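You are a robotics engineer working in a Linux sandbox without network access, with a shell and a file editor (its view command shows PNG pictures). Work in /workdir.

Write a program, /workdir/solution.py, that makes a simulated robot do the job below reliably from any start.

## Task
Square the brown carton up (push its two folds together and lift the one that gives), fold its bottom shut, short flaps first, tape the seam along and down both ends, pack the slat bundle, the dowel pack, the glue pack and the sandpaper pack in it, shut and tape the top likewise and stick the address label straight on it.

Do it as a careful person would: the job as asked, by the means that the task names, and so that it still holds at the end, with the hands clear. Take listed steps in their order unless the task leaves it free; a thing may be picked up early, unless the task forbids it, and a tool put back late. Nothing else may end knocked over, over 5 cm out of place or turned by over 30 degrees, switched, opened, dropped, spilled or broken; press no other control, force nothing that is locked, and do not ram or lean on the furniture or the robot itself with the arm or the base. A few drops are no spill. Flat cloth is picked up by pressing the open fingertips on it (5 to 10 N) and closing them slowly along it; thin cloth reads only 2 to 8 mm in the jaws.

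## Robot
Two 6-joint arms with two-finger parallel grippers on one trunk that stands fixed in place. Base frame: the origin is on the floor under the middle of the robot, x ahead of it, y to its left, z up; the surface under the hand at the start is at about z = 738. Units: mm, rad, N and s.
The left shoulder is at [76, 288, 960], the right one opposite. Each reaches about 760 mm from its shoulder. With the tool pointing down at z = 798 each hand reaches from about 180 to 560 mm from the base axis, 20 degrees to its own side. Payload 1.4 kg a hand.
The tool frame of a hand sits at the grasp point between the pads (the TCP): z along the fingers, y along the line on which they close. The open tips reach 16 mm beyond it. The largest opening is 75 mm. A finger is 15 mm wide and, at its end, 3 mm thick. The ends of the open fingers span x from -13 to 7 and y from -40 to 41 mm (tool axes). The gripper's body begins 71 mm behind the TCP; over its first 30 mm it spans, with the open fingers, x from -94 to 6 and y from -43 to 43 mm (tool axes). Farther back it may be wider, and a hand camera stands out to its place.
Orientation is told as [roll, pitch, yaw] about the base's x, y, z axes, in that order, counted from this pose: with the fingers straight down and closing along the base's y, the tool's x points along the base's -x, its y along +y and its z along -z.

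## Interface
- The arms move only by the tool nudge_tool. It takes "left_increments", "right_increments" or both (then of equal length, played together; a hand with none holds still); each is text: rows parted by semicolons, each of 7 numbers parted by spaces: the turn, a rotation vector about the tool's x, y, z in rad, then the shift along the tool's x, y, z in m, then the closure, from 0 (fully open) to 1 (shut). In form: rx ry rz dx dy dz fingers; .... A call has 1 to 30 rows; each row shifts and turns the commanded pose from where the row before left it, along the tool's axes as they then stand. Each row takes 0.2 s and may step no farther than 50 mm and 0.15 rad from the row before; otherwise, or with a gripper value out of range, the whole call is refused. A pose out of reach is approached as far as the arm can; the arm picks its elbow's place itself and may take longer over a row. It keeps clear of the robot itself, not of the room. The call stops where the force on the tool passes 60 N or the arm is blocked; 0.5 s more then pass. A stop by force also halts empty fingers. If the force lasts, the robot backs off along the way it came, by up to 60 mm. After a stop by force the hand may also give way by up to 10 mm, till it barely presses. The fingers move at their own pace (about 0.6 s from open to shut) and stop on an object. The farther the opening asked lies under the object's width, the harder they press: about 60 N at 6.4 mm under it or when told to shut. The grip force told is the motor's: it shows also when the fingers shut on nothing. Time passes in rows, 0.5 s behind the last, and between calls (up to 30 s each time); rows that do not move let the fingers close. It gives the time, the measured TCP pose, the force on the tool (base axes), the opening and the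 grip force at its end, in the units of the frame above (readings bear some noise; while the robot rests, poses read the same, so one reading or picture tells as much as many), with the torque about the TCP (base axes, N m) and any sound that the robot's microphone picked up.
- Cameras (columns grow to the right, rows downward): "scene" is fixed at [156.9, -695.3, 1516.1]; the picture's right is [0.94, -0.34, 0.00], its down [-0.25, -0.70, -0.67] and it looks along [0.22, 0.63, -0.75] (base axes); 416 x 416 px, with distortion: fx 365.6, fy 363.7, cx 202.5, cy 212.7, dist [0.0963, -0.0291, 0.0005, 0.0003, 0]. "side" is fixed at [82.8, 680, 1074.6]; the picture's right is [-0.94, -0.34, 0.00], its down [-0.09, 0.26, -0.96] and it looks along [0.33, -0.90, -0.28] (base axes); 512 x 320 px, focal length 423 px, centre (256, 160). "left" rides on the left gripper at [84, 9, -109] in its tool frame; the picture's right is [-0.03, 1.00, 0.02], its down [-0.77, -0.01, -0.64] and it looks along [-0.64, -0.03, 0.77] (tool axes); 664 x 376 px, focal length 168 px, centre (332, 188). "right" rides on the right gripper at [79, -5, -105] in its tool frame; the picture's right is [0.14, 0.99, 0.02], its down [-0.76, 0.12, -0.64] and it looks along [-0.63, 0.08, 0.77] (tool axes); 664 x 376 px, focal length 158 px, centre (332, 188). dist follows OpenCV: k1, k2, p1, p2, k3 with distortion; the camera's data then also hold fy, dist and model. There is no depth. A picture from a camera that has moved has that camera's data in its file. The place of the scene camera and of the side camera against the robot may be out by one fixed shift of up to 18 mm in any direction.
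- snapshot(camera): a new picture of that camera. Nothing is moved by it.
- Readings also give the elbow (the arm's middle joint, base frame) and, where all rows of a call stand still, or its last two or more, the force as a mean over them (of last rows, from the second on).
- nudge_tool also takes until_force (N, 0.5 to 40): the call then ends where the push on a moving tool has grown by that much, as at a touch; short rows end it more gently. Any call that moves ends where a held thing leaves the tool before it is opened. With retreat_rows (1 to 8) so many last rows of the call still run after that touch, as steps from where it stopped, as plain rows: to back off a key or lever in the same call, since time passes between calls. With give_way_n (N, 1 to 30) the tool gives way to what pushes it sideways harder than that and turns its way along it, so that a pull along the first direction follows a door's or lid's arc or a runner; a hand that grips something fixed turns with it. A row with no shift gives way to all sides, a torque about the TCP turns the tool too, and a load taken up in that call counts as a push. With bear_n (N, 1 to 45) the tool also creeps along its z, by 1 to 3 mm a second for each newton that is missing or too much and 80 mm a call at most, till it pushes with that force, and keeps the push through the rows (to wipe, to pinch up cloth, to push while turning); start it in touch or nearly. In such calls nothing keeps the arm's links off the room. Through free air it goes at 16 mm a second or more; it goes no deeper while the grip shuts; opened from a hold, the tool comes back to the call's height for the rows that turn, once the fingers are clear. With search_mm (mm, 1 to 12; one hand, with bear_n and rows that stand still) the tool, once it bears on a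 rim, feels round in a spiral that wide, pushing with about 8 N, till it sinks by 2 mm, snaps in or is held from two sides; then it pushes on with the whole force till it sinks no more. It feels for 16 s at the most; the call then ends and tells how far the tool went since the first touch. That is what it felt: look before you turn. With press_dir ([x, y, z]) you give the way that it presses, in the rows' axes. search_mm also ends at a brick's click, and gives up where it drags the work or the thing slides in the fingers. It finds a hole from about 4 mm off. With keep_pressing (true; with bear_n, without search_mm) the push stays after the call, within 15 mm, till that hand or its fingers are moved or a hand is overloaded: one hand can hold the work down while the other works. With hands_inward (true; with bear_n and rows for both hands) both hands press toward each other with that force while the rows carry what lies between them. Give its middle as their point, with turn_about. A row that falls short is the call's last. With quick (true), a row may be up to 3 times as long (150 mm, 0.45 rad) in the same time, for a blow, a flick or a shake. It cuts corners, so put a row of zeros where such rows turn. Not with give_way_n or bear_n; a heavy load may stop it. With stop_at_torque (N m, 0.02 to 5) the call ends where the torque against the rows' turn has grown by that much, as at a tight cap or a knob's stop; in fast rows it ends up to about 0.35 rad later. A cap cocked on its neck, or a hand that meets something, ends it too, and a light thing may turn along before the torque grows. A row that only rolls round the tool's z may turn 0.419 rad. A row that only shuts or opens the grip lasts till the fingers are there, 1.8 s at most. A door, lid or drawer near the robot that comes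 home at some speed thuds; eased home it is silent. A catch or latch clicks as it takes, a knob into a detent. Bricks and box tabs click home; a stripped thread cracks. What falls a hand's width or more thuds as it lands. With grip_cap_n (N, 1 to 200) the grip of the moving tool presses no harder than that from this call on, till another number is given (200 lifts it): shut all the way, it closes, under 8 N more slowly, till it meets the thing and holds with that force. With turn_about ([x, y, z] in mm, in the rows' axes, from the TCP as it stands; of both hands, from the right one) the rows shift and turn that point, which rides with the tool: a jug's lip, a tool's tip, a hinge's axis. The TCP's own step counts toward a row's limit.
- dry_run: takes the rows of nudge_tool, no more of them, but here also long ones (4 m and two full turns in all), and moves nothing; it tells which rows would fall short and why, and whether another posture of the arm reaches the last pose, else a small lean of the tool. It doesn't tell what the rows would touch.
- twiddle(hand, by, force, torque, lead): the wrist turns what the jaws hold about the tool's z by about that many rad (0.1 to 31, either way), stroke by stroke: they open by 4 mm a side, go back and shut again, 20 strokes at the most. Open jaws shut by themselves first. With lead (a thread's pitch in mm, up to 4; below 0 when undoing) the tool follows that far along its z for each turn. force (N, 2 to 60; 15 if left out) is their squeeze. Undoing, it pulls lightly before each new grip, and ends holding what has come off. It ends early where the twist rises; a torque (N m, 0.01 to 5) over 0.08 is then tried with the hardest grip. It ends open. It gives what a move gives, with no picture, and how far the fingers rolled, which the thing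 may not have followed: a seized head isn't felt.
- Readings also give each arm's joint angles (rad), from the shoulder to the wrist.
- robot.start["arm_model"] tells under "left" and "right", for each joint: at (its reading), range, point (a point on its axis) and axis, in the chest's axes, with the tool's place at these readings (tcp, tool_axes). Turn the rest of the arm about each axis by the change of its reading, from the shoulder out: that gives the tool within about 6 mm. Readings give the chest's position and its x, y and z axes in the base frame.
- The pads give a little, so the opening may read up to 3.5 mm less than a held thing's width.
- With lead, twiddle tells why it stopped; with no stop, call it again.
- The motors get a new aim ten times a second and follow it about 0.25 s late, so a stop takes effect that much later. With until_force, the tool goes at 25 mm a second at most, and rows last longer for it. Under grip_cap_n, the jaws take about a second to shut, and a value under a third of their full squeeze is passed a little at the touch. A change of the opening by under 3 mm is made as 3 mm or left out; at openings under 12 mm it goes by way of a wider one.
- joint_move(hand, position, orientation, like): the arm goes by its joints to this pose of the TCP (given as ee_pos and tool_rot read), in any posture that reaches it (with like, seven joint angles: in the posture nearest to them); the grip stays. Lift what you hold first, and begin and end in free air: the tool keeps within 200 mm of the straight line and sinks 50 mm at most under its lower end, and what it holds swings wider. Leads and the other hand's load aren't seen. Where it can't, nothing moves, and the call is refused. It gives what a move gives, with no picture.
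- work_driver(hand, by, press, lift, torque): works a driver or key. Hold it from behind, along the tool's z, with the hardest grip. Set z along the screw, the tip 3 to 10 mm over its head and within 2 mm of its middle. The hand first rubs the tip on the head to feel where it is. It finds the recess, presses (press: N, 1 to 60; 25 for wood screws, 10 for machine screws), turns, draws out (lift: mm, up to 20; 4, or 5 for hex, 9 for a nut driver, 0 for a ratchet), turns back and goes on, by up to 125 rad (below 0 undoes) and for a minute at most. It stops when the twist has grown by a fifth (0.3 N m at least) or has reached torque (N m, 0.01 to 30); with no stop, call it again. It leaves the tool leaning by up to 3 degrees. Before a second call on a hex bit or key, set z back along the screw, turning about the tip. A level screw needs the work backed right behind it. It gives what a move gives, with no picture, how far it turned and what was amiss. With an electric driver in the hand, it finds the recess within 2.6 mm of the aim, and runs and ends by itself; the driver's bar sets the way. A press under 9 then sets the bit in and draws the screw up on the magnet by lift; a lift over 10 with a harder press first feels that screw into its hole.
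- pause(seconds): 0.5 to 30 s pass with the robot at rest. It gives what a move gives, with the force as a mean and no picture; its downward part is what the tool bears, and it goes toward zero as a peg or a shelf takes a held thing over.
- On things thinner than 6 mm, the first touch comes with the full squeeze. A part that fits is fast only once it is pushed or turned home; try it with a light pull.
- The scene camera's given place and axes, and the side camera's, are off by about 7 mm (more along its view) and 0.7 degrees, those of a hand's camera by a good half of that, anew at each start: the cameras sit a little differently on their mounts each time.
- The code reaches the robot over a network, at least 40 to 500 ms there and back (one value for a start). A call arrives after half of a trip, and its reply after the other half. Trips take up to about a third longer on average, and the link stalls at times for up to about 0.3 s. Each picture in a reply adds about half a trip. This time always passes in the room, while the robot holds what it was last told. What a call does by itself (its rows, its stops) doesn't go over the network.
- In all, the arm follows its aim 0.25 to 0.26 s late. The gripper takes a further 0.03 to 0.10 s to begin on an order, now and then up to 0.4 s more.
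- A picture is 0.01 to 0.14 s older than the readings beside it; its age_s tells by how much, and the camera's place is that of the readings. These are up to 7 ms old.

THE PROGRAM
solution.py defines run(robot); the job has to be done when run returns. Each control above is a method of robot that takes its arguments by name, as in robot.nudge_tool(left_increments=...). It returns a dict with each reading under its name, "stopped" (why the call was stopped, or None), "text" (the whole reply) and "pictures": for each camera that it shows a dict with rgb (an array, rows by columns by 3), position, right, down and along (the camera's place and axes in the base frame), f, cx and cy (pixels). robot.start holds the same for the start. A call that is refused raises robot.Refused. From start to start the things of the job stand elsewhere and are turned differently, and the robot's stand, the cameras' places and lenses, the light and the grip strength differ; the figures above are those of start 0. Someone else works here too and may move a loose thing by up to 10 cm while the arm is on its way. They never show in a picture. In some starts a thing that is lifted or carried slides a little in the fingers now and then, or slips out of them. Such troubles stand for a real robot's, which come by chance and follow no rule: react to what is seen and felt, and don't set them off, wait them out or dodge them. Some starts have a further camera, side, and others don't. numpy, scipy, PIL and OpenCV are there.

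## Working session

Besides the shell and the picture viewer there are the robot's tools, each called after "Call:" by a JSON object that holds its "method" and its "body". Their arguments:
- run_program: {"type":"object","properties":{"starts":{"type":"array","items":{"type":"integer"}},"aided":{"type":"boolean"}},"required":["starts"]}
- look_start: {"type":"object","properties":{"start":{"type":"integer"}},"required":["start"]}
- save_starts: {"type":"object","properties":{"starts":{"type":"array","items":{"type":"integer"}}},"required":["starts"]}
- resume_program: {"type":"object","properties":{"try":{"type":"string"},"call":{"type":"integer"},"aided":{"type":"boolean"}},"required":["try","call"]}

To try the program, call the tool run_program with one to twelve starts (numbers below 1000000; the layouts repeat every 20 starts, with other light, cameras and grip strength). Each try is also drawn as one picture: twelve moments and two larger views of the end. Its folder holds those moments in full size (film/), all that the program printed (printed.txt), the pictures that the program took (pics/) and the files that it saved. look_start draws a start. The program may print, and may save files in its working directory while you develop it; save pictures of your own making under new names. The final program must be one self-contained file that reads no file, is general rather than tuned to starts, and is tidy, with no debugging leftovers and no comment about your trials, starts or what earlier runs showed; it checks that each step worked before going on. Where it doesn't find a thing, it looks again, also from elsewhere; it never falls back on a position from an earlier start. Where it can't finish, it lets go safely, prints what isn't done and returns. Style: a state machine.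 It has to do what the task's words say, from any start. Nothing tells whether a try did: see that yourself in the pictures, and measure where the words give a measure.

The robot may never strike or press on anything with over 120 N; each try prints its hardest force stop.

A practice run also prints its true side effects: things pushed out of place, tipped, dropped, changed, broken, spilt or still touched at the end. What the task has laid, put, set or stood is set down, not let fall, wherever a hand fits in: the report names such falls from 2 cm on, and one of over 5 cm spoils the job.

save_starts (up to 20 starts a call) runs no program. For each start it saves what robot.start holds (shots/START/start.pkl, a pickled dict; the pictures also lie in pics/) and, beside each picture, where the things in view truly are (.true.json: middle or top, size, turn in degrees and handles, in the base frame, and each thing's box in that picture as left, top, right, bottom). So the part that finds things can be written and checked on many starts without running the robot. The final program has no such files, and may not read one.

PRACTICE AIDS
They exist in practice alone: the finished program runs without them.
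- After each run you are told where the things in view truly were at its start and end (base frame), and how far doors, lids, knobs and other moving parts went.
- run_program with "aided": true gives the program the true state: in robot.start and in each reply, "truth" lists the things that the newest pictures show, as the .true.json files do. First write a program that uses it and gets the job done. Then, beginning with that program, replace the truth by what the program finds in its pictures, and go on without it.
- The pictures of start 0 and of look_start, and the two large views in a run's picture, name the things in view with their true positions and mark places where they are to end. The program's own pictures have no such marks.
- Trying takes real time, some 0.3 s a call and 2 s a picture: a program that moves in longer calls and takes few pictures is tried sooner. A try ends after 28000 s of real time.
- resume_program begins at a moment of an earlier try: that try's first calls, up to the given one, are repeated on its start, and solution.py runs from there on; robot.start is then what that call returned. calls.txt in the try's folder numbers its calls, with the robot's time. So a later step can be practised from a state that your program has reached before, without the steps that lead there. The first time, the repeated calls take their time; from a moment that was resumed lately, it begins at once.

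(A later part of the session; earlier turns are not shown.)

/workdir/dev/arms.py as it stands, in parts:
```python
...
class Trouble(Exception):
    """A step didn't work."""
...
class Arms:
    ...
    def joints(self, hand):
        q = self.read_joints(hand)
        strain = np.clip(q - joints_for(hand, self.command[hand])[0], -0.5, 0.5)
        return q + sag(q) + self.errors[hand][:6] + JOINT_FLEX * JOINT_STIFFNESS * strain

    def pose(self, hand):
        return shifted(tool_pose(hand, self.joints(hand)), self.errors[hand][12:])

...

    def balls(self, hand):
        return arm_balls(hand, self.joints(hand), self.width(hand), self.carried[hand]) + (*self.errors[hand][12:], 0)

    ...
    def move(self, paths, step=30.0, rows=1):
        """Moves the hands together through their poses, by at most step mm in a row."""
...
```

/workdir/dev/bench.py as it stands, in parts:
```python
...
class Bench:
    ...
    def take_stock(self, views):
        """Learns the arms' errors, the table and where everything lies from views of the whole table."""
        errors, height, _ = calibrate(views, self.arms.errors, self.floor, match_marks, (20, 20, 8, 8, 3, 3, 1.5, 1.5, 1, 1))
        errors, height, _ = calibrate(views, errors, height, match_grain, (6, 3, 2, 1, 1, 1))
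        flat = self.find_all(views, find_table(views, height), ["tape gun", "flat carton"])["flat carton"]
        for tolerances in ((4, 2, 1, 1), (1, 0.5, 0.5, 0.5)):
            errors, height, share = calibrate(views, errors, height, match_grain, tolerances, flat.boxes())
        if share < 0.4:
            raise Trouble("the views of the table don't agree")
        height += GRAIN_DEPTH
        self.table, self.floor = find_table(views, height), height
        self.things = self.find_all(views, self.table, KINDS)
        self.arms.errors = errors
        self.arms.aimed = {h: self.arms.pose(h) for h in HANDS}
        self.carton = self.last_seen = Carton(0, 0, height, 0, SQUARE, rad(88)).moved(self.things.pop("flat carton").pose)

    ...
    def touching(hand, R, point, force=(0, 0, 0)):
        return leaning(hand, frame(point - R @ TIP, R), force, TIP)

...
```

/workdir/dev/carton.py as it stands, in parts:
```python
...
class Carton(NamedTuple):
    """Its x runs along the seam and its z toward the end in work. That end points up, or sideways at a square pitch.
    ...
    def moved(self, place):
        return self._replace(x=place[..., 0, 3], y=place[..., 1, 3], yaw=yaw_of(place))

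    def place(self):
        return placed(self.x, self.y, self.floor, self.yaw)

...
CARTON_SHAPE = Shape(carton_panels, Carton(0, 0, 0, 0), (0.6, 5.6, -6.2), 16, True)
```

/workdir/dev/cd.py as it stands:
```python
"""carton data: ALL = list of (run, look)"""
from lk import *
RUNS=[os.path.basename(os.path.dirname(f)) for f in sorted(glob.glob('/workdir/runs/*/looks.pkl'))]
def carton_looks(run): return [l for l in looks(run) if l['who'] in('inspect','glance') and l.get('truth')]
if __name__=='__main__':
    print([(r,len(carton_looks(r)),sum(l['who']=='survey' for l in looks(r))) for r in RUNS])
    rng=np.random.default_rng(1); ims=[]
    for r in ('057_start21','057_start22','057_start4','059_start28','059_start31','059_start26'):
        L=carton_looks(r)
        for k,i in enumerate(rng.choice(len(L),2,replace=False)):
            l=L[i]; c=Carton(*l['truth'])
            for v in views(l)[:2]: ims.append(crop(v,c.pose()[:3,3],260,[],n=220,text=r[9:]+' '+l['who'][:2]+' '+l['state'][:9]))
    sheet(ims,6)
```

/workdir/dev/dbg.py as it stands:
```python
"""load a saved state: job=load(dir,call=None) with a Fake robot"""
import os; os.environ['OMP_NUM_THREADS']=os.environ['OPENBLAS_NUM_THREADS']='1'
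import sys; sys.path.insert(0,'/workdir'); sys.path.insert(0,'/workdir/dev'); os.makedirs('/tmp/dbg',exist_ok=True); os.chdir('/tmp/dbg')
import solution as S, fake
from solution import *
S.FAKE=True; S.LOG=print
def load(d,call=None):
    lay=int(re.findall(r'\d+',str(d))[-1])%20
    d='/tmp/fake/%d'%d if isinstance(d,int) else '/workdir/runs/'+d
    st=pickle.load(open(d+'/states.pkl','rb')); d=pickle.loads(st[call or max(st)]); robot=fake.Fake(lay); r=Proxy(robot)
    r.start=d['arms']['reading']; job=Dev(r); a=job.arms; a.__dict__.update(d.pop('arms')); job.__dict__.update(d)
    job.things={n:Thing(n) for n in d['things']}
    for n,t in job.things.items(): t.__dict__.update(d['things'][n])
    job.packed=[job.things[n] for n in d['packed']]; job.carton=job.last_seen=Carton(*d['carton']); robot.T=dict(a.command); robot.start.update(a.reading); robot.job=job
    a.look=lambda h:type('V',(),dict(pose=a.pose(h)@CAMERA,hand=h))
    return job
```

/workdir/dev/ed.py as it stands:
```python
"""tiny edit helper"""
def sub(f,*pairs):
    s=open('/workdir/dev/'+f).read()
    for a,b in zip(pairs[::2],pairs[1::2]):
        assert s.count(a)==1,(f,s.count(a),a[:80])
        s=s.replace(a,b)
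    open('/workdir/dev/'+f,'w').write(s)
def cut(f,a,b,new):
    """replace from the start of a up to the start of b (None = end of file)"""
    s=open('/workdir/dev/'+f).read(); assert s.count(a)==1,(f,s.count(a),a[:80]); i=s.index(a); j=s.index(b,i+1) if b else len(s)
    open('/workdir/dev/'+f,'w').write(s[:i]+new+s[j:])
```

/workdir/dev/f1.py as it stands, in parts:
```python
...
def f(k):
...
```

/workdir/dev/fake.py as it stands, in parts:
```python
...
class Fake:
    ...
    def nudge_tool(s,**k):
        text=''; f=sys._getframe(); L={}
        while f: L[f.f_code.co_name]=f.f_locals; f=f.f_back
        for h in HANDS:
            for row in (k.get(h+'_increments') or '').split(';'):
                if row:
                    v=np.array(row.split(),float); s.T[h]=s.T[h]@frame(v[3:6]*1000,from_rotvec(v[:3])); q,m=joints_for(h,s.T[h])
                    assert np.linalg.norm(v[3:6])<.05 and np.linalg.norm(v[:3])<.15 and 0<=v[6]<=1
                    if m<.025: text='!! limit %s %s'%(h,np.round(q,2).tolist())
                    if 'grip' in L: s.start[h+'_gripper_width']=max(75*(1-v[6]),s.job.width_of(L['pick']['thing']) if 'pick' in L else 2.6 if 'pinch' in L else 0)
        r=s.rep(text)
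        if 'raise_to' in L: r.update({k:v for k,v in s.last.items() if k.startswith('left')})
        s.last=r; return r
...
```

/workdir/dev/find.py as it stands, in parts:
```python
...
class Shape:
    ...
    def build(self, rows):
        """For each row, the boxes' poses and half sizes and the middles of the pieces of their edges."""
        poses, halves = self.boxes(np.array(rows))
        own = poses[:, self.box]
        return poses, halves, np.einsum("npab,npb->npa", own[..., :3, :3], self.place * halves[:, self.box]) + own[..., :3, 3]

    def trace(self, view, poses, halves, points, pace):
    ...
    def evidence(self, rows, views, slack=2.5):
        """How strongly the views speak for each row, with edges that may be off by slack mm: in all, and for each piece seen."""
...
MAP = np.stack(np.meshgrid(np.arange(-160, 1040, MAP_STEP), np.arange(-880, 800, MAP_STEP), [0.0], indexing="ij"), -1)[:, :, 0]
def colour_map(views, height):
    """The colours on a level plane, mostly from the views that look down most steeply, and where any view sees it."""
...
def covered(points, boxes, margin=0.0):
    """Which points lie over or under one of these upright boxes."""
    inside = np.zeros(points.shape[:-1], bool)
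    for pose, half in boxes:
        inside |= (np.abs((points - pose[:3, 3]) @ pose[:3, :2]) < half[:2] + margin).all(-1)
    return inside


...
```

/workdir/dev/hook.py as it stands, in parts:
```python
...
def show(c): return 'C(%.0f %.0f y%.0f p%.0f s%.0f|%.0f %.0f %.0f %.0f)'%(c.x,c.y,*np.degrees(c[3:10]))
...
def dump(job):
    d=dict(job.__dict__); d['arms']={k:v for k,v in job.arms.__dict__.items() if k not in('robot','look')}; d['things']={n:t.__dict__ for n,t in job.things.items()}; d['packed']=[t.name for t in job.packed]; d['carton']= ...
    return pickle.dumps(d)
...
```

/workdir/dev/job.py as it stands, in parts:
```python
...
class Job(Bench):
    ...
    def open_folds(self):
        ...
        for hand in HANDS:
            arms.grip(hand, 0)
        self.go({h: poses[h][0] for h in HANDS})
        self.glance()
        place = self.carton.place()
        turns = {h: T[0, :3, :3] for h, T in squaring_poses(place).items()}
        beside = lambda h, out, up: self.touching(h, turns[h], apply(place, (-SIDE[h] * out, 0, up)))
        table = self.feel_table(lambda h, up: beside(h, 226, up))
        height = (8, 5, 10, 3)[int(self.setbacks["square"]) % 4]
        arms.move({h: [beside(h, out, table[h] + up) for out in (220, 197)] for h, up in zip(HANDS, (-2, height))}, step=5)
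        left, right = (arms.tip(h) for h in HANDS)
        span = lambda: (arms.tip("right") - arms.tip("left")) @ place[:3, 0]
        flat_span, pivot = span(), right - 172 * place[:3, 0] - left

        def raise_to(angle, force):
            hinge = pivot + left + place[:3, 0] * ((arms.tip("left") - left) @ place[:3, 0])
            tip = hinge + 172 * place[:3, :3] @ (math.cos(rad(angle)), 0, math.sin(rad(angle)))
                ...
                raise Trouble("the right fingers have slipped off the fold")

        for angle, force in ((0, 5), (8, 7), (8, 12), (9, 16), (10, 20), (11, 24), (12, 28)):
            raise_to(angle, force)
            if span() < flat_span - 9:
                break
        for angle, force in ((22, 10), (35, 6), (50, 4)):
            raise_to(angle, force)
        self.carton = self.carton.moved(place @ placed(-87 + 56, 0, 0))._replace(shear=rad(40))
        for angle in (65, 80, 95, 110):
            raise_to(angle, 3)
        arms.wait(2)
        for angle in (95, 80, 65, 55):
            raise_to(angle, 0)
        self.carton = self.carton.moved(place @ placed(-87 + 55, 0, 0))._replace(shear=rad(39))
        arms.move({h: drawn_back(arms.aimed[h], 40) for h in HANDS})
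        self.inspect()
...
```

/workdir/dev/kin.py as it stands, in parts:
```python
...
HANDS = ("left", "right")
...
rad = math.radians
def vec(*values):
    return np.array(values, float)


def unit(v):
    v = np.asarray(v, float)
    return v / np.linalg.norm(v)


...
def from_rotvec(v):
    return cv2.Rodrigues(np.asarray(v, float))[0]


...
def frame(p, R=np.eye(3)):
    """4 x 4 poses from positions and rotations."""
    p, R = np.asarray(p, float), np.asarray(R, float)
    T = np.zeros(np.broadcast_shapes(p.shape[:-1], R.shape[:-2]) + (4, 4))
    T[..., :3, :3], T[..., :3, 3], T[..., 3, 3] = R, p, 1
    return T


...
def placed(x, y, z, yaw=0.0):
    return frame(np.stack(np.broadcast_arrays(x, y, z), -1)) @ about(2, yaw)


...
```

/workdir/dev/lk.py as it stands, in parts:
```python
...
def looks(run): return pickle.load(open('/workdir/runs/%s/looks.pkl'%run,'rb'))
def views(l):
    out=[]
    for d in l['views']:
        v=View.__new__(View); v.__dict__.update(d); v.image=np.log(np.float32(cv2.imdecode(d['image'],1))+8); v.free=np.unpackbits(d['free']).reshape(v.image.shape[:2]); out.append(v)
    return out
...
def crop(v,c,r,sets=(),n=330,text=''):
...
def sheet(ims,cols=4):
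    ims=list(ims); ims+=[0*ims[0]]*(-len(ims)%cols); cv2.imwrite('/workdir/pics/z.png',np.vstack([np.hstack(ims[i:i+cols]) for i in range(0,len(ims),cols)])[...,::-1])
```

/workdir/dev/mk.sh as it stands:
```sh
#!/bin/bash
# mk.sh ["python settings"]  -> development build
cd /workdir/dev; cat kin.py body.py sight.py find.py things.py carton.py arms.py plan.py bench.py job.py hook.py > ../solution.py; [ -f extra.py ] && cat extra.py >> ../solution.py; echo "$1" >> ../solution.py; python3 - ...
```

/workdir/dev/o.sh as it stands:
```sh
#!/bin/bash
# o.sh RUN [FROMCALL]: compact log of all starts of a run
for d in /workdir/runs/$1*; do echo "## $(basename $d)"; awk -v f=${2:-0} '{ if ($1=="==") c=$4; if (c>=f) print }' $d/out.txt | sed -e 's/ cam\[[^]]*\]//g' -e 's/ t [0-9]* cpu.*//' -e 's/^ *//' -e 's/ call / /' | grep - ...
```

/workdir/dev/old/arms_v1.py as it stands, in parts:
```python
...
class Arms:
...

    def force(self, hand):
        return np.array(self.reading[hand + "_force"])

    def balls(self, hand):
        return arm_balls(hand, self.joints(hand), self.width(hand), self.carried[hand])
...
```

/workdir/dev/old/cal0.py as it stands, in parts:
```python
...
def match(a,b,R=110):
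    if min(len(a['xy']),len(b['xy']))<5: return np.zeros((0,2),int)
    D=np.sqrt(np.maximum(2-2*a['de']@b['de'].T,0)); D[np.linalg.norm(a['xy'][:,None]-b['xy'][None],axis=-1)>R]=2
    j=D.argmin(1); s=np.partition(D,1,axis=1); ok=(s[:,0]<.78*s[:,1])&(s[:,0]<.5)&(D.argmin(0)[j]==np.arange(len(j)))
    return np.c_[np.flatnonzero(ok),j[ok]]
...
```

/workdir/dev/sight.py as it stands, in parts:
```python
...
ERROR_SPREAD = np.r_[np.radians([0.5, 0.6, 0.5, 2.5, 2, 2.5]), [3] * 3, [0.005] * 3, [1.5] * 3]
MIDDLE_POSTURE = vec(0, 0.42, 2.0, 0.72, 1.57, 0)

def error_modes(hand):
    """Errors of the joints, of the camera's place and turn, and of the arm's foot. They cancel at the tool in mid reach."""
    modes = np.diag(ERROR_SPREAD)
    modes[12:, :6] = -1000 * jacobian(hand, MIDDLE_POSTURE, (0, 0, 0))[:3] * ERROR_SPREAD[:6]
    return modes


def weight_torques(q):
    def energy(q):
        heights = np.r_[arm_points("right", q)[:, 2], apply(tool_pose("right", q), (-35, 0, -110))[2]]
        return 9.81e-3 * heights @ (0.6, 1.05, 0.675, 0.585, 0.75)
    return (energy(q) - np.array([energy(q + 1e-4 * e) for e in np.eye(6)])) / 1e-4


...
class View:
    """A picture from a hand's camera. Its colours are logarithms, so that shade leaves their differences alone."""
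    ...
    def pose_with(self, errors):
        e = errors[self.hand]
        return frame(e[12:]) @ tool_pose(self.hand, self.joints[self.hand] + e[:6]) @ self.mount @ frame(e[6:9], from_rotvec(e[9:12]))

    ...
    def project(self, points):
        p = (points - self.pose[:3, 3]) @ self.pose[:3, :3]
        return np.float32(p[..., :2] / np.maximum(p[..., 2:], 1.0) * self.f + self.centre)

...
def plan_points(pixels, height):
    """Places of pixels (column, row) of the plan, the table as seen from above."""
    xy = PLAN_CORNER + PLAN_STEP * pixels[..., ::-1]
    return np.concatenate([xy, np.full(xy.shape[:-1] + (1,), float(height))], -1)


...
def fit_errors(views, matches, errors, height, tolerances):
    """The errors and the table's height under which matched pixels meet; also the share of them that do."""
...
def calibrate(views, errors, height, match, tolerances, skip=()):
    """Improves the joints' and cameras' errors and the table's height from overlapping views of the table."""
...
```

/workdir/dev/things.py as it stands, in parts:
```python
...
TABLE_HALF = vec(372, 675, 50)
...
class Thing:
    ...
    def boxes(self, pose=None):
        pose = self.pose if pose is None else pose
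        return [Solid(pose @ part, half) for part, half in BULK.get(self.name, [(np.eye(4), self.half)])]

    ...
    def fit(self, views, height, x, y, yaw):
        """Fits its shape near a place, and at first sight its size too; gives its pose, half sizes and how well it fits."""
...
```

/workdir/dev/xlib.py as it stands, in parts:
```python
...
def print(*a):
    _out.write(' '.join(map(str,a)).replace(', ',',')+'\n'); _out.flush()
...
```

```bash
cd /workdir/dev; python3 - <<'E'
from ed import *
cut('job.py','        height = (8, 5, 10, 3)','        self.carton = self.carton.moved(place @ placed(-87 + 56','''        height = table["right"] + (6.5, 8.5, 4.5)[self.visits["square"] % 3 - 1]
        arms.move({"right": [beside("right", 224, height + 14), beside("right", 216, height)]}, step=8, rows=2)
        height -= 0.7 * (arms.tip("right")[2] - self.floor - height)
        arms.move({"left": [beside("left", out, table["left"] - 2) for out in (216, 197)],
                   "right": [beside("right", out, height) for out in (214, 197)]}, step=5)
        left, right = (arms.tip(h) for h in HANDS)
        span = lambda: np.linalg.norm(arms.tip("right") - arms.tip("left"))
        flat_span, pivot = span(), right - 172 * place[:3, 0] - left

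        def let_down(why):
            arms.move({"right": [beside("right", 205, 20), beside("right", 245, 10)]}, step=10)
            raise Trouble(why)

        def raise_to(angle, force):
            hinge = pivot + left + place[:3, 0] * ((arms.tip("left") - left) @ place[:3, 0])
            tip = hinge + 172 * place[:3, :3] @ (math.cos(rad(angle)), 0, math.sin(rad(angle)))
            arms.move({"right": self.touching("right", turns["right"], tip, force * unit(left - tip))}, step=7)
            if np.linalg.norm(arms.tip("left") - left) > 48 or arms.tip("left")[2] > left[2] + 6:
                let_down("the left fingers have slipped off the fold")
            if force >= 10 and arms.force("right") @ place[:3, 0] < 4:
                let_down("the right fingers have slipped off the fold")

        for angle, force in ((0, 5), (8, 7), (8, 12), (9, 16), (10, 20), (11, 24), (12, 28)):
            raise_to(angle, force)
            if span() < flat_span - 6.5:
                break
        for angle, force in ((22, 10), (35, 6), (50, 4)):
            raise_to(angle, force)
        if span() > flat_span - 20:
            let_down("the fold hasn't given")
''')
sub('arms.py','''    def balls(self, hand):''','''    def force(self, hand):
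        return vec(*self.reading[hand + "_force"])

    def balls(self, hand):''')
sub('fake.py',"if 'raise_to' in L: r.update(","if 'raise_to' in L: r['right_force']=[0,-9,0]; r.update(")
E
./mk.sh; cat > /tmp/q.py <<'E'
import sys; sys.path.insert(0,'/workdir/dev')
from lk import *
L=looks('060_start42'); l=[l for l in L if l['call']==73][0]; c=Carton(*l['prior']); vs=views(l); print(show(c),c.floor,show(Carton(*l['truth'])))
ims=[crop(v,c.pose()[:3,3],290,[(c.boxes(),(255,0,0))],n=260) for v in vs]
L=looks('060_start47'); l=[l for l in L if l['who']=='inspect'][-1]; c=Carton(*l['prior']); vs=views(l)
sheet(ims,4)
E
python3 /tmp/q.py; head -4 ../runs/060_start42/out.txt | cut -c1-200; ./o.sh 060_start47 100 | grep -v plan | cut -c1-110 | head -12; grep floor ../runs/060_start47/out.txt | cut -c1-200
```

```text
C(290 -91 y-100 p90 s88|0 0 0 0) 746.5207799807652 C(294 -88 y-101 p90 s88|-0 0 0 0)
== survey call 0 t 0 cpu 1
   found tape 1/0.42 labe 2/0.94 sand 2/0.99 glue 1/0.77 dowe 8/0.64 slat 3/0.46 floor err -2.0
== choose_places call 32 t 45 cpu 25
   floor 746.5 C(290 -91 y-100 p90 s88|0 0 0 0) flat(400 60 y-85) work(380 -10 y-65)
## 060_start47
123 see dowel 2 True (488 266 y-28) d20 err [-1 0 0] fit 0.72/0.87
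145 see dowel 2 True (482 238 y0) d12 err [0 -1 -1] fit 0.86/0.87
167 see dowel 2 True (481 237 y0) d14 err [0 -1 0] fit 0.86/0.87
189 see dowel 2 True (478 237 y0) d17 err [0 -1 0] fit 0.86/0.87
211 see dowel 2 True (478 237 y0) d16 err [0 -1 0] fit 0.87/0.87
STOP clear_space
   found tape 3/0.81 labe 5/1.15 sand 1/0.95 dowe 2/0.87 slat 2/0.56 glue 2/0.29 floor err -0.9
   floor 732.6 C(302 -218 y-114 p90 s88|0 0 0 0) flat(380 0 y-100) work(380 -10 y-65)
```

View /workdir/pics/z.png

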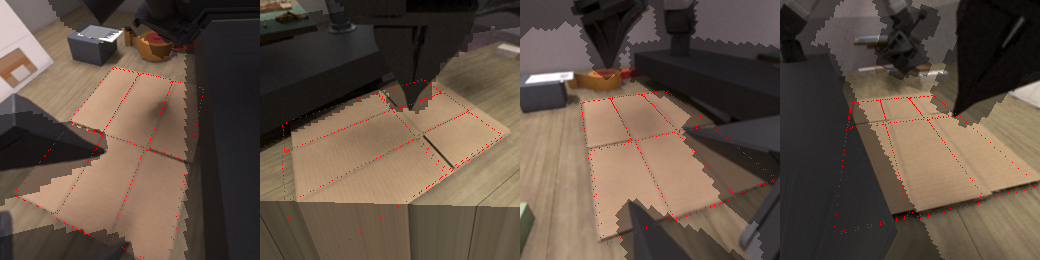

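```bash
cd /workdir/dev; sed -n 75,175p sight.py; cat > /tmp/q.py <<'E'
import sys; sys.path.insert(0,'/workdir/dev')
from lk import *
for r in ('060_start42','060_start51','060_start41'):
    vs=views(looks(r)[0]); errors={h:0*ERROR_SPREAD for h in HANDS}; height=740
    for m,t in ((match_marks,(20, 20, 8, 8, 3, 3, 1.5, 1.5, 1, 1)),(match_grain,(6,3,2,1,1,1)),(match_grain,(4,2,1,1))):
        errors,height,share=calibrate(vs,errors,height,m,t); print(r[-2:],'%.1f %.2f'%(height,share),*[np.round(np.degrees(errors[h][:6]),1).tolist() for h in HANDS])
E
python3 /tmp/q.py
```

```text
PLAN_STEP, PLAN_CORNER = 1.5, vec(100, -700)


def plan_points(pixels, height):
    """Places of pixels (column, row) of the plan, the table as seen from above."""
    xy = PLAN_CORNER + PLAN_STEP * pixels[..., ::-1]
    return np.concatenate([xy, np.full(xy.shape[:-1] + (1,), float(height))], -1)


def plan_of(view, height):
    """The view's brightness laid out on a level plane, and where that is sharp enough."""
    points = plan_points(np.stack(np.meshgrid(np.arange(934), np.arange(534)), -1), height)
    pixels = view.project(points)
    sharp = np.linalg.norm(points - view.pose[:3, 3], axis=-1) < 2.6 * (view.pose[2, 3] - height)
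    return view.colours(pixels).mean(-1), view.shows(pixels) & sharp


def match_marks(views, height, skip=()):
    """Pairs of plan pixels that show the same mark. It may stand above the plane, so its parallax isn't counted."""
    sift, found = cv2.SIFT_create(900, contrastThreshold=0.008, edgeThreshold=15), {}
    for i, view in enumerate(views):
        grey, seen = plan_of(view, height)
        image = np.uint8(np.clip(128 + 110 * (grey - cv2.blur(grey, (61, 61))), 0, 255))
        marks = sift.detect(image, cv2.erode(np.uint8(seen), np.ones((9, 9))))
        marks, looks = sift.compute(image, [cv2.KeyPoint(*p, size, 0, 0, octave) for p, size, octave in
                                            sorted({(k.pt, k.size, k.octave) for k in marks})])
        if len(marks) > 20:
            found[i] = np.float32([k.pt for k in marks]), np.sqrt(looks / (looks.sum(1, keepdims=True) + 1))
    for i, j in itertools.combinations(found, 2):
        unlike = np.sqrt(np.maximum(2 - 2 * found[i][1] @ found[j][1].T, 0)) + (cdist(found[i][0], found[j][0]) > 80)
        best, (first, second) = unlike.argmin(1), np.partition(unlike, 1, axis=1)[:, :2].T
        sure = (first < 0.78 * second) & (first < 0.5) & (unlike.argmin(0)[best] == np.arange(len(best)))
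        a, b = found[i][0][sure], found[j][0][best[sure]]
        warp, fits = cv2.findHomography(a, b, cv2.RANSAC, 4.0) if len(a) >= 15 else (None, None)
        if warp is not None and fits.sum() >= 12:
            near = np.linalg.norm(cv2.perspectiveTransform(a[None], warp)[0] - b, axis=1) < 16
            yield i, j, a[near], b[near], None


def match_grain(views, height, skip=()):
    """Pairs of plan pixels that show the same patch of the table's grain, weighted by how well it fixes each way."""
    plans, bare = [], ~covered(plan_points(np.stack(np.meshgrid(np.arange(934), np.arange(534)), -1), height), skip, 15)
    for view in views:
        grey, seen = plan_of(view, height)
        grain = cv2.GaussianBlur(grey, (0, 0), 1.0) - cv2.GaussianBlur(grey, (0, 0), 4.0)
        plain = cv2.erode(np.uint8(seen & bare & (np.abs(grain) < 0.075)), np.ones((33, 33)))
        plans.append((np.uint8(np.clip(128 + 1500 * grain, 0, 255)), plain[::22, ::22] > 0))
    for i, j in itertools.combinations(range(len(views)), 2):
        a = np.float32(22 * np.argwhere(plans[i][1] & plans[j][1])[:, ::-1]).copy()
        if len(a) < 5:
            continue
        b = cv2.calcOpticalFlowPyrLK(plans[i][0], plans[j][0], a, None, winSize=(29, 29), maxLevel=1)[0]
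        A, B = (np.float32([cv2.getRectSubPix(plans[k][0], (29, 29), p.tolist()) for p in points]) - 128
                for k, points in ((i, a), (j, np.clip(b, 0, (933, 533)))))
        alike = (A * B).sum((1, 2)) / np.sqrt((A * A).sum((1, 2)) * (B * B).sum((1, 2)) + 1)
        sure = (alike > 0.7) & (np.linalg.norm(b - a, axis=1) < 10)
        slopes = [np.stack(np.gradient(P[sure], axis=(1, 2)), -1) for P in (A, B)]
        shared = np.einsum("nrca,nrcb->nab", *slopes)
        strength, ways = np.linalg.eigh(shared + shared.transpose(0, 2, 1))
        weight = np.sqrt(np.clip(strength / (np.abs(strength[:, 1:]) + 1), 0, 1))
        yield i, j, a[sure], b[sure], weight[:, :, None] * ways.transpose(0, 2, 1)


def fit_errors(views, matches, errors, height, tolerances):
    """The errors and the table's height under which matched pixels meet; also the share of them that do."""
    pairs = np.array([(i, j) for i, j, a, _, _ in matches for _ in a])
    rays = [np.vstack([views[m[k]].rays(views[m[k]].project(plan_points(m[2 + k], height))) for m in matches]) for k in (0, 1)]
    weights = None if matches[0][4] is None else np.vstack([m[4] for m in matches])
    modes = {h: error_modes(h) for h in HANDS}
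    unpack = lambda x: {h: modes[h] @ part for h, part in zip(HANDS, np.split(x[:-1], 2))}

    def misses(x):
        poses = np.array([view.pose_with(unpack(x)) for view in views])[pairs.T]
        ways = np.einsum("knab,knb->kna", poses[..., :3, :3], rays)
        slants, drops = ways[..., :2] / ways[..., 2:], height + 10 * x[-1] - poses[..., 2, 3:]
        hits = poses[..., :2, 3] + drops * slants
        miss, parallax = hits[0] - hits[1], slants[1] - slants[0]
        spread = np.linalg.norm(parallax, axis=1) + 1e-6
        blur = np.sqrt((drops[..., 0] ** 2 * (1 + (slants ** 2).sum(-1)) ** 1.5).mean(0)) / 300
        if weights is None:
            return (miss[:, 0] * parallax[:, 1] - miss[:, 1] * parallax[:, 0]) / spread / blur
        return (np.einsum("nab,nb->na", weights, miss) / blur[:, None]).ravel()

    x = np.r_[np.ravel([np.linalg.solve(modes[h], errors[h]) for h in HANDS]), 0.0]
    for tolerance in tolerances:
        miss = misses(x)
        trust = 1 / (1 + (miss / tolerance) ** 2) / (4 * tolerance)
        J = np.column_stack([(misses(x + 1e-3 * e) - miss) * trust / 1e-3 for e in np.eye(len(x))])
        J[:, -1] *= weights is not None
        x -= np.linalg.solve(J.T @ J + np.eye(len(x)), J.T @ (miss * trust) + x)
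    return unpack(x), height + 10 * x[-1], np.mean(np.abs(misses(x)) < 1.0)


def calibrate(views, errors, height, match, tolerances, skip=()):
    """Improves the joints' and cameras' errors and the table's height from overlapping views of the table."""
    matches, share = [m for m in match([view.place(errors) for view in views], height, skip) if len(m[2])], 0.0
    if matches:
        errors, height, share = fit_errors(views, matches, errors, height, tolerances)
    for view in views:
        view.place(errors)
    return errors, height, share
42 740.0 0.55 [-0.0, 0.0, 0.1, -0.0, -2.5, -1.4] [0.0, -0.0, 0.0, 1.0, -0.1, 3.8]
42 742.8 0.87 [-0.1, -0.3, -0.1, 0.1, -2.5, -1.4] [0.0, 0.0, -0.0, 0.8, -0.3, 3.5]
42 743.7 0.88 [-0.1, -0.3, -0.0, 0.1, -2.5, -1.4] [-0.0, 0.0, -0.0, 0.9, -0.5, 3.3]
51 740.0 0.59 [0.1, -0.0, 0.0, 2.3, 0.6, -0.8] [-0.3, 0.0, 0.3, 3.0, -0.5, -2.5]
51 742.5 0.65 [0.0, -0.2, -0.1, 2.7, 0.5, -1.1] [-0.2, 0.1, 0.2, 3.1, -0.4, -2.7]
51 744.3 0.66 [0.1, -0.2, -0.0, 2.7, 0.5, -1.2] [-0.2, 0.2, 0.2, 3.0, -0.4, -2.8]
41 740.0 0.53 [-0.0, -0.1, 0.2, 1.3, 1.3, -4.3] [0.1, 0.3, 0.4, 2.2, -2.4, -0.5]
41 744.3 0.76 [0.1, -0.5, 0.0, 1.5, 1.3, -4.2] [0.2, 0.2, 0.2, 2.2, -2.5, -0.8]
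41 745.1 0.74 [0.1, -0.5, 0.0, 1.5, 1.3, -4.2] [0.1, 0.1, 0.1, 2.2, -2.5, -0.8]
```

```bash
cd /workdir/dev; cat f1.py | head -16 | cut -c1-220; cat > /tmp/q.py <<'E'
import sys; sys.path.insert(0,'/workdir/dev')
from cd import *
for r in RUNS:
    if r<'056': continue
    L=looks(r)
    if L[0]['who']!='survey': continue
    l=[l for l in L if l['who']=='survey'][-1]; c=Carton(*[k for k in L if k['who'] in('inspect','glance')][0]['prior']); col,seen=colour_map(views(l),l['floor']+5); b=[(c.place(),vec(205,135,0))]
    a=np.median(col[seen&covered(MAP,b,-15)],0); t=np.median(col[seen&covered(MAP,b,120)&~covered(MAP,b,20)&covered(MAP,[(l['table'],TABLE_HALF)])],0)
    print(r[9:],100*-np.diff(a),100*-np.diff(a-t),'%.0f'%(100*(a-t).mean()),end='; ')
L=looks('060_start42'); l=[l for l in L if l['call']==77][0]; c=Carton(*l['truth'])
for tint in ((.6,5.6,-6.2),(6,-6,0)):
  CARTON_SHAPE.tint=np.float32(tint); print()
  for v in views(l): f,q=c.fit([v],10,0); print(v.hand[0],'%.2f'%CARTON_SHAPE.evidence([c],[v])[1][0],'%.2f'%q,np.array(f[:2])-c[:2],end=' | ')
E
python3 /tmp/q.py
```

```text
"""finding on all saved surveys; f1.py [save]"""
from cd import *
import json
from multiprocessing import Pool
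C=pickle.load(open('/workdir/dev/cal.pkl','rb'))
SETS=list(range(20))+[r for r in RUNS if r>'056']
def survey(k):
    f='/tmp/sv_%s.pkl'%k
    if isinstance(k,int):
        D,tr=pickle.load(open(glob.glob('/workdir/runs/04[89]_start%d/survey.pkl'%k)[0],'rb')); V=[]
        for d in D: v=View.__new__(View); v.__dict__.update(d); v.image=np.log(np.float32(v.rgb)+8); v.joints={h:q-JOINT_FLEX*weight_torques(MIDDLE_POSTURE) for h,q in v.joints.items()}; V.append(v.place(C[k][0]))
        for f in glob.glob('/workdir/shots/%d/pics/*.true.json'%k):
            for t in json.load(open(f))['things']: tr.setdefault(t['name'],t)
        return V,C[k][1]+3,{n.replace('brown carton ',''):t for n,t in tr.items()}
    if not os.path.exists(f): L=[l for l in looks(k) if l['who']=='survey']; pickle.dump(dict(L[0],floor=L[-1]['floor']),open(f,'wb'))
    l=pickle.load(open(f,'rb')); return views(l),l['floor']+3*(k<'058'),l['truth']
20 [18 32] [2 26] -7; 21 [19 24] [7 9] -4; 22 [22 27] [4 22] 15; 21 [19 24] [7 9] -4; 22 [22 27] [5 22] 15; 4 [17 26] [7 4] 20; Traceback (most recent call last):
  File "/tmp/q.py", line 7, in <module>
    l=[l for l in L if l['who']=='survey'][-1]; c=Carton(*[k for k in L if k['who'] in('inspect','glance')][0]['prior']); col,seen=colour_map(views(l),l['floor']+5); b=[(c.place(),vec(205,135,0))]
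                                                          ~~~~~~~~~~~~~~~~~~~~~~~~~~~~~~~~~~~~~~~~~~~~~~~~~^^^
IndexError: list index out of range
```

```bash
cd /workdir/dev; sed -i "s/if r<'056'/if r<'059'/" /tmp/q.py; python3 /tmp/q.py
```

```text
26 [12 25] [2 18] 21; 28 [25 35] [-2 28] -4; 31 [27 25] [8 13] 5; 40 [13 44] [-0 31] -16; 41 [31 36] [-0 23] 10; 42 [24 28] [7 3] 14; 43 [19 29] [2 18] 5; 45 [20 27] [4 7] 3; 46 [24 37] [0 16] 2; 47 [19 23] [5 21] -15; 51 [30 24] [11 14] -7; 
l 0.04 0.38 [-6 -0] | r -0.16 0.26 [4 15] | l 0.01 0.32 [-5 -2] | r -0.28 0.06 [9 -4] | l -0.22 0.05 [-2 -2] | r -0.49 0.16 [4 7] | 
l 0.16 0.54 [-7 0] | r -0.22 0.39 [5 15] | l 0.20 0.46 [-4 -1] | r -0.29 0.19 [9 -5] | l 0.04 0.38 [-1 -4] | r -0.58 0.21 [4 8] | 
```

```bash
cd /workdir/dev; cat > ve.py <<'E'
"""ve.py RUN: per-view wrist errors that best fit the true carton"""
from cd import *
def best(v,c,e):
    x=np.zeros(3)
    def ev(x,s):
        d=np.zeros(15); d[3:6]=np.radians(x); v.pose=v.pose_with({v.hand:e[v.hand]+d}); return CARTON_SHAPE.evidence([c],[v],s)
    for st,s in ((1.5,8),(1,5),(.5,3),(.25,2.5)):
        x=max((x+st*np.array(d) for d in itertools.product((0,-1,1),repeat=3)),key=lambda y:ev(y,s)[0][0])
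    return x,ev(x,2.5)[1][0],ev(0*x,2.5)[1][0]
if __name__=='__main__':
  CARTON_SHAPE.tint=np.float32((4,0,-4))
  r=sys.argv[1]; e=load(r).arms.errors; seen=set(); n=0
  for l in carton_looks(r)[::int(sys.argv[2])]:
    for v in views(l):
        if tuple(v.joints[v.hand]) in seen or n>13: continue
        seen.add(tuple(v.joints[v.hand])); n+=1; x,q,q0=best(v,Carton(*l['truth']),e); print(v.hand[0],np.round(v.joints[v.hand],1).tolist(),'tq',np.round(weight_torques(v.joints[v.hand])[3:],2).tolist(),x.tolist(),'%.2f>%.2f'%(q0,q))
E
python3 ve.py 060_start42 1 | sort
```

```text
l [0.0, 0.8, 1.9, 0.9, 0.4, 1.9] tq [-0.44, 0.37, 0.04] [-1.25, 0.25, 1.0] 0.14>0.43
l [0.0, 0.8, 1.9, 0.9, 0.4, 1.9] tq [-0.45, 0.37, 0.04] [-1.5, 0.25, 0.75] 0.12>0.41
l [0.4, 0.4, 1.8, 1.2, 1.0, 0.7] tq [-0.36, 0.24, -0.01] [-1.0, 0.5, 0.25] 0.16>0.47
l [0.6, -0.2, 2.4, 0.7, 1.4, 0.9] tq [0.3, 0.12, -0.02] [0.25, 0.25, -0.25] 0.26>0.36
l [0.6, -0.2, 2.4, 0.7, 1.4, 0.9] tq [0.3, 0.12, -0.02] [0.25, 0.5, 0.0] 0.18>0.36
l [1.1, -0.7, 2.6, 0.7, 1.6, 1.4] tq [0.66, 0.04, -0.03] [1.0, 0.75, -0.75] -0.03>0.23
l [1.1, -0.7, 2.6, 0.7, 1.6, 1.4] tq [0.66, 0.04, -0.03] [1.5, 0.75, -1.75] 0.03>0.13
r [-0.2, 0.1, 2.0, 1.1, 1.0, -1.0] tq [-0.09, 0.18, -0.02] [0.75, 1.5, 1.25] -0.25>0.43
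r [-0.4, -0.3, 2.2, 1.1, 0.9, -1.4] tq [0.15, 0.19, 0.0] [1.5, 1.5, 1.0] -0.26>0.38
r [-0.5, -0.2, 2.3, 1.1, 0.9, -1.1] tq [-0.21, 0.2, -0.02] [1.5, 1.5, 0.0] -0.26>0.30
r [0.2, -0.7, 2.2, 1.3, 1.2, -1.0] tq [0.32, 0.11, 0.0] [1.25, 1.5, 1.0] -0.54>0.39
r [0.4, 0.3, 1.6, 1.2, 1.3, -1.9] tq [-0.01, 0.06, 0.0] [1.0, 1.75, 1.25] -0.22>0.48
r [0.5, -0.5, 2.3, 1.2, 1.4, -1.0] tq [0.27, 0.03, 0.01] [1.25, 1.25, 1.25] -0.29>0.43
r [0.5, 0.3, 1.7, 1.1, 1.3, -1.8] tq [-0.0, 0.06, 0.0] [1.0, 2.0, 1.25] -0.22>0.44
```

```bash
cd /workdir/dev; cat > /tmp/q.py <<'E'
import sys; sys.path.insert(0,'/workdir/dev')
from ve import *
from collections import Counter
r='060_start42'; L=looks(r); vs=views(L[0]); e=load(r).arms.errors; h=L[0]['floor']-3; c=Carton(*carton_looks(r)[0]['truth']); CARTON_SHAPE.tint=np.float32((4,0,-4))
sig=lambda e:[np.round(np.linalg.solve(error_modes(k),e[k]),1).tolist() for k in HANDS]
print(*sig(e),sep='\n')
for m in (match_marks,match_grain):
    C=Counter()
    for i,j,a,b,w in m(vs,h): C[vs[i].hand[0]+vs[j].hand[0]]+=len(a)
    print(dict(C))
print([(v.hand[0],)+tuple(best(v,c,e)[0].tolist()) for v in vs if CARTON_SHAPE.trace(v,*[p[0] for p in CARTON_SHAPE.build([c])],1).weight.sum()>25])
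more=views([l for l in L if l['call']==77][0])+views([l for l in L if l['call']==92][0])
for m,t in ((match_marks,(8,8,3,3,1.5,1)),(match_grain,(6,3,2,1,1)),(match_grain,(2,1,.5,.5))):
    e,h,s=calibrate(vs+more,e,h,m,t)
print(h,s,*sig(e),sep='\n'); print(['%.2f'%CARTON_SHAPE.evidence([c],[v])[1][0] for v in more])
ims=[np.uint8(np.clip(np.exp(colour_map([v for v in vs if v.hand==k],h)[0])-8,0,255))[::-1,::-1] for k in HANDS]; sheet(ims,2)
E
python3 /tmp/q.py
```

```text
[-0.3, -0.6, -0.0, 0.1, -1.3, -0.6, -0.0, 0.9, 1.5, -1.0, -1.0, -0.6, 0.1, -0.0, 0.2]
[0.1, -0.1, -0.1, 0.5, -0.1, 1.5, 0.2, -0.3, -0.1, 0.2, -0.0, 0.2, -0.1, 0.0, -0.2]
{'ll': 981, 'rl': 59, 'rr': 324, 'lr': 32}
{'lr': 63, 'll': 688, 'rl': 25, 'rr': 120}
[('l', -0.25, 0.0, 0.0), ('l', -0.75, 0.0, 0.5), ('r', -0.25, 1.5, 1.75), ('l', -0.25, 0.0, 0.25), ('r', -0.25, 0.75, 1.25), ('l', 0.0, 1.25, 0.25), ('r', 0.0, 1.75, 1.25), ('l', 1.0, 0.25, 2.25), ('r', -0.25, 1.25, 1.75), ('l', 0.0, 0.0, 0.25), ('r', 0.25, 0.0, 0.75), ('l', -0.5, 0.5, 0.5), ('r', 1.0, 2.0, 2.0)]
744.6305619836318
0.8613558023745691
[-1.1, -0.8, 0.0, 0.1, -1.3, -0.5, -0.2, 1.1, 1.5, -0.9, -0.9, -0.4, 0.6, 0.7, 0.2]
[1.0, -0.2, 0.8, 0.7, 0.7, 2.2, 0.5, 0.4, 0.1, 0.6, 1.5, 1.3, -0.6, -0.7, -0.2]
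['0.36', '0.43', '0.32', '0.32', '-0.07', '0.37', '0.20', '0.38', '0.31', '0.46', '0.03', '0.39']
```

View /workdir/pics/z.png

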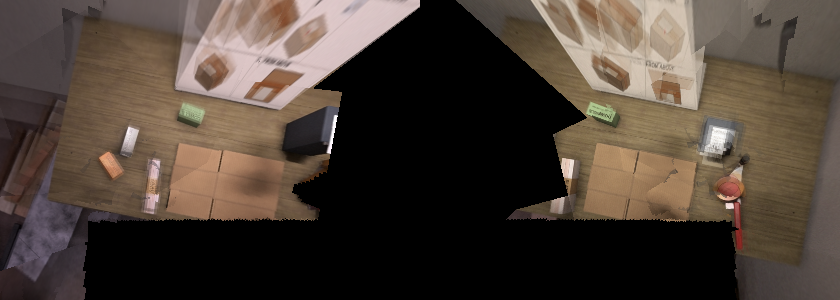

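```bash
cd /workdir/dev; cp sight.py sight_060.bak; python3 - <<'E'
from ed import *
cut('sight.py','def fit_errors(',None,'''def fit_errors(views, matches, errors, height, tolerances):
    """The errors and the table's height under which matched pixels meet; also the share of them that do."""
    pairs = np.array([(i, j) for i, j, a, _, _ in matches for _ in a])
    rays = [np.vstack([views[m[k]].rays(views[m[k]].project(plan_points(m[2 + k], height))) for m in matches]) for k in (0, 1)]
    weights = np.vstack([m[4] for m in matches])
    raised, modes = ~weights.any((1, 2)), {h: error_modes(h) for h in HANDS}
    unpack = lambda x: {h: modes[h] @ part for h, part in zip(HANDS, np.split(x[:2 * len(ERROR_SPREAD)], 2))}

    def misses(x):
        play = Rotation.from_rotvec(WRIST_PLAY * x[2 * len(ERROR_SPREAD):-1].reshape(-1, 3)).as_matrix()
        poses = (np.array([view.pose_with(unpack(x)) for view in views]) @ frame((0, 0, 0), play))[pairs.T]
        ways = np.einsum("knab,knb->kna", poses[..., :3, :3], rays)
        slants, drops = ways[..., :2] / ways[..., 2:], height + 10 * x[-1] - poses[..., 2, 3:]
        hits = poses[..., :2, 3] + drops * slants
        miss, parallax = hits[0] - hits[1], (slants[1] - slants[0])[raised]
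        weights[raised, 1] = MARKW * parallax[:, ::-1] * (1, -1) / (np.linalg.norm(parallax, axis=1, keepdims=True) + 1e-6)
        blur = np.sqrt((drops[..., 0] ** 2 * (1 + (slants ** 2).sum(-1)) ** 1.5).mean(0)) / 300
        return (np.einsum("nab,nb->na", weights, miss) / blur[:, None]).ravel()

    x = np.r_[np.ravel([np.linalg.solve(modes[h], errors[h]) for h in HANDS]), np.zeros(3 * len(views) + 1)]
    for tolerance in tolerances:
        miss = misses(x)
        trust = 1 / (1 + (miss / tolerance) ** 2) / (TRUSTK * tolerance)
        J = np.column_stack([(misses(x + 1e-3 * e) - miss) * trust / 1e-3 for e in np.eye(len(x))])
        J[:, -1] *= not raised.all()
        x -= np.linalg.solve(J.T @ J + np.eye(len(x)), J.T @ (miss * trust) + x)
    return unpack(x), height + 10 * x[-1], np.mean(np.abs(misses(x)[1::2]) < 1.0)


def calibrate(views, errors, height, matchers, tolerances, skip=()):
    """Improves the joints' and cameras' errors and the table's height from overlapping views of the table."""
    views, share = [view.place(errors) for view in views], 0.0
    matches = [m for match in matchers for m in match(views, height, skip) if len(m[2])]
    if matches:
        errors, height, share = fit_errors(views, matches, errors, height, tolerances)
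    for view in views:
        view.place(errors)
    return errors, height, share
''')
sub('sight.py','yield i, j, a[near], b[near], None','yield i, j, a[near], b[near], np.zeros((near.sum(), 2, 2))','MIDDLE_POSTURE = vec','WRIST_PLAY = rad(0.4)\nMARKW, TRUSTK = 1, 1.5\nMIDDLE_POSTURE = vec')
sub('bench.py','self.floor, match_marks,','self.floor, [match_marks],','height, match_grain, (6,','height, [match_grain], (6,','height, match_grain, tolerances','height, [match_marks, match_grain], tolerances')
E
./mk.sh; cat > cb.py <<'E'
"""calibration variants, judged by the later carton looks"""
from cd import *
from multiprocessing import Pool
USE=['056_start20','057_start21','057_start22','057_start4']+[r for r in RUNS if '059'<r<'061']
def data(r):
    f='/tmp/cb_%s.pkl'%r
    if not os.path.exists(f):
        L=looks(r); s=[l for l in L if l['who']=='survey']; e=load(r).arms.errors; h=s[-1]['floor']-3*(r>'058'); vs=[v.place(e) for v in views(s[0])]; C=[l for l in L if l['who'] in('inspect','glance') and l['truth'] and len(l['views'])==2 and 'TILT' not in l['note'] and l['state']!='tape']
        skip=[(Carton(*C[0]['prior']).place(),vec(205,135,0))]; M=[[m for m in k(vs,h,skip) if len(m[2])] for k in (match_marks,match_grain)]
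        for v in vs: v.image=v.free=None
        pickle.dump(([v.__dict__ for v in vs],M,e,h,C[::1+len(C)//9],s[0]['truth']['slat bundle']['centre'][2]-11.5),open(f,'wb'))
    D,*rest=pickle.load(open(f,'rb')); vs=[View.__new__(View) for d in D]
    for v,d in zip(vs,D): v.__dict__.update(d)
    return vs,*rest
def one(a):
    r,variants=a; cv2.setNumThreads(1); vs,M,e,h,C,fl=data(r); V=[views(l) for l in C]; out=[]; CARTON_SHAPE.tint=np.float32((4,1,-5))
    for play,mw,k in variants:
        S.WRIST_PLAY,S.MARKW,S.TRUSTK=rad(play),mw,k; e2,h2,sh=fit_errors(vs,M[1]+M[0]*(mw>0),e,h,(3,2,1,1,.7,.7)); R=[]
        for l,w in zip(C,V):
            for v in w: v.pose=v.pose_with(e2)
            t=Carton(*l['truth'])._replace(floor=h2+3); c,q=t.fit(w,10,0); R.append((q,math.hypot(c.x-t.x,c.y-t.y)))
        out.append((*np.mean(R,0),h2+3-fl))
    return out
def test(variants):
    R=np.array(Pool(2).map(one,[(r,variants) for r in USE],1)); print(' '*16,*['%3s'%r[9:] for r in USE])
    for i,v in enumerate(variants): print('%-16s'%(v,),*['%3.0f'%(100*q) for q in R[:,i,0]],'q %.3f xy %.1f/%.1f floor %.1f+-%.1f'%(R[:,i,0].mean(),R[:,i,1].mean(),R[:,i,1].max(),R[:,i,2].mean(),R[:,i,2].std()))
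if __name__=='__main__': test(eval(sys.argv[1]))
E
time python3 cb.py "[(0,0,3),(0.4,0,1.5),(0.4,1,1.5),(0.4,.5,1.5),(0.2,1,1.5),(0.2,1,.7),(0,1,3)]"
```

```text
                  20  21  22   4  26  28  31  40  41  42  43  45  46  47  51
(0, 0, 3)         71  63  66  64  55  69  68  71  68  33  64  65  63  61  65 q 0.632 xy 2.4/3.4 floor -0.1+-1.6
(0.4, 0, 1.5)     72  66  67  64  56  70  69  72  71  40  66  65  65  60  68 q 0.648 xy 2.3/3.7 floor 2.1+-0.8
(0.4, 1, 1.5)     72  65  67  65  56  71  70  72  73  41  67  65  65  61  69 q 0.653 xy 2.3/4.0 floor 2.2+-0.8
(0.4, 0.5, 1.5)   72  65  67  65  56  71  70  73  73  42  67  65  65  61  69 q 0.653 xy 2.3/3.9 floor 2.2+-0.8
(0.2, 1, 1.5)     73  66  68  65  56  71  70  73  73  43  67  66  65  61  69 q 0.657 xy 2.1/3.3 floor 1.7+-1.1
(0.2, 1, 0.7)     72  66  67  65  55  71  70  72  74  43  67  65  66  61  70 q 0.656 xy 2.3/4.0 floor 2.3+-0.9
(0, 1, 3)         70  63  68  65  55  70  69  71  71  41  67  66  64  61  67 q 0.645 xy 2.1/3.4 floor -0.1+-1.5
real	2m7.545s
user	3m54.253s
sys	0m4.096s
```

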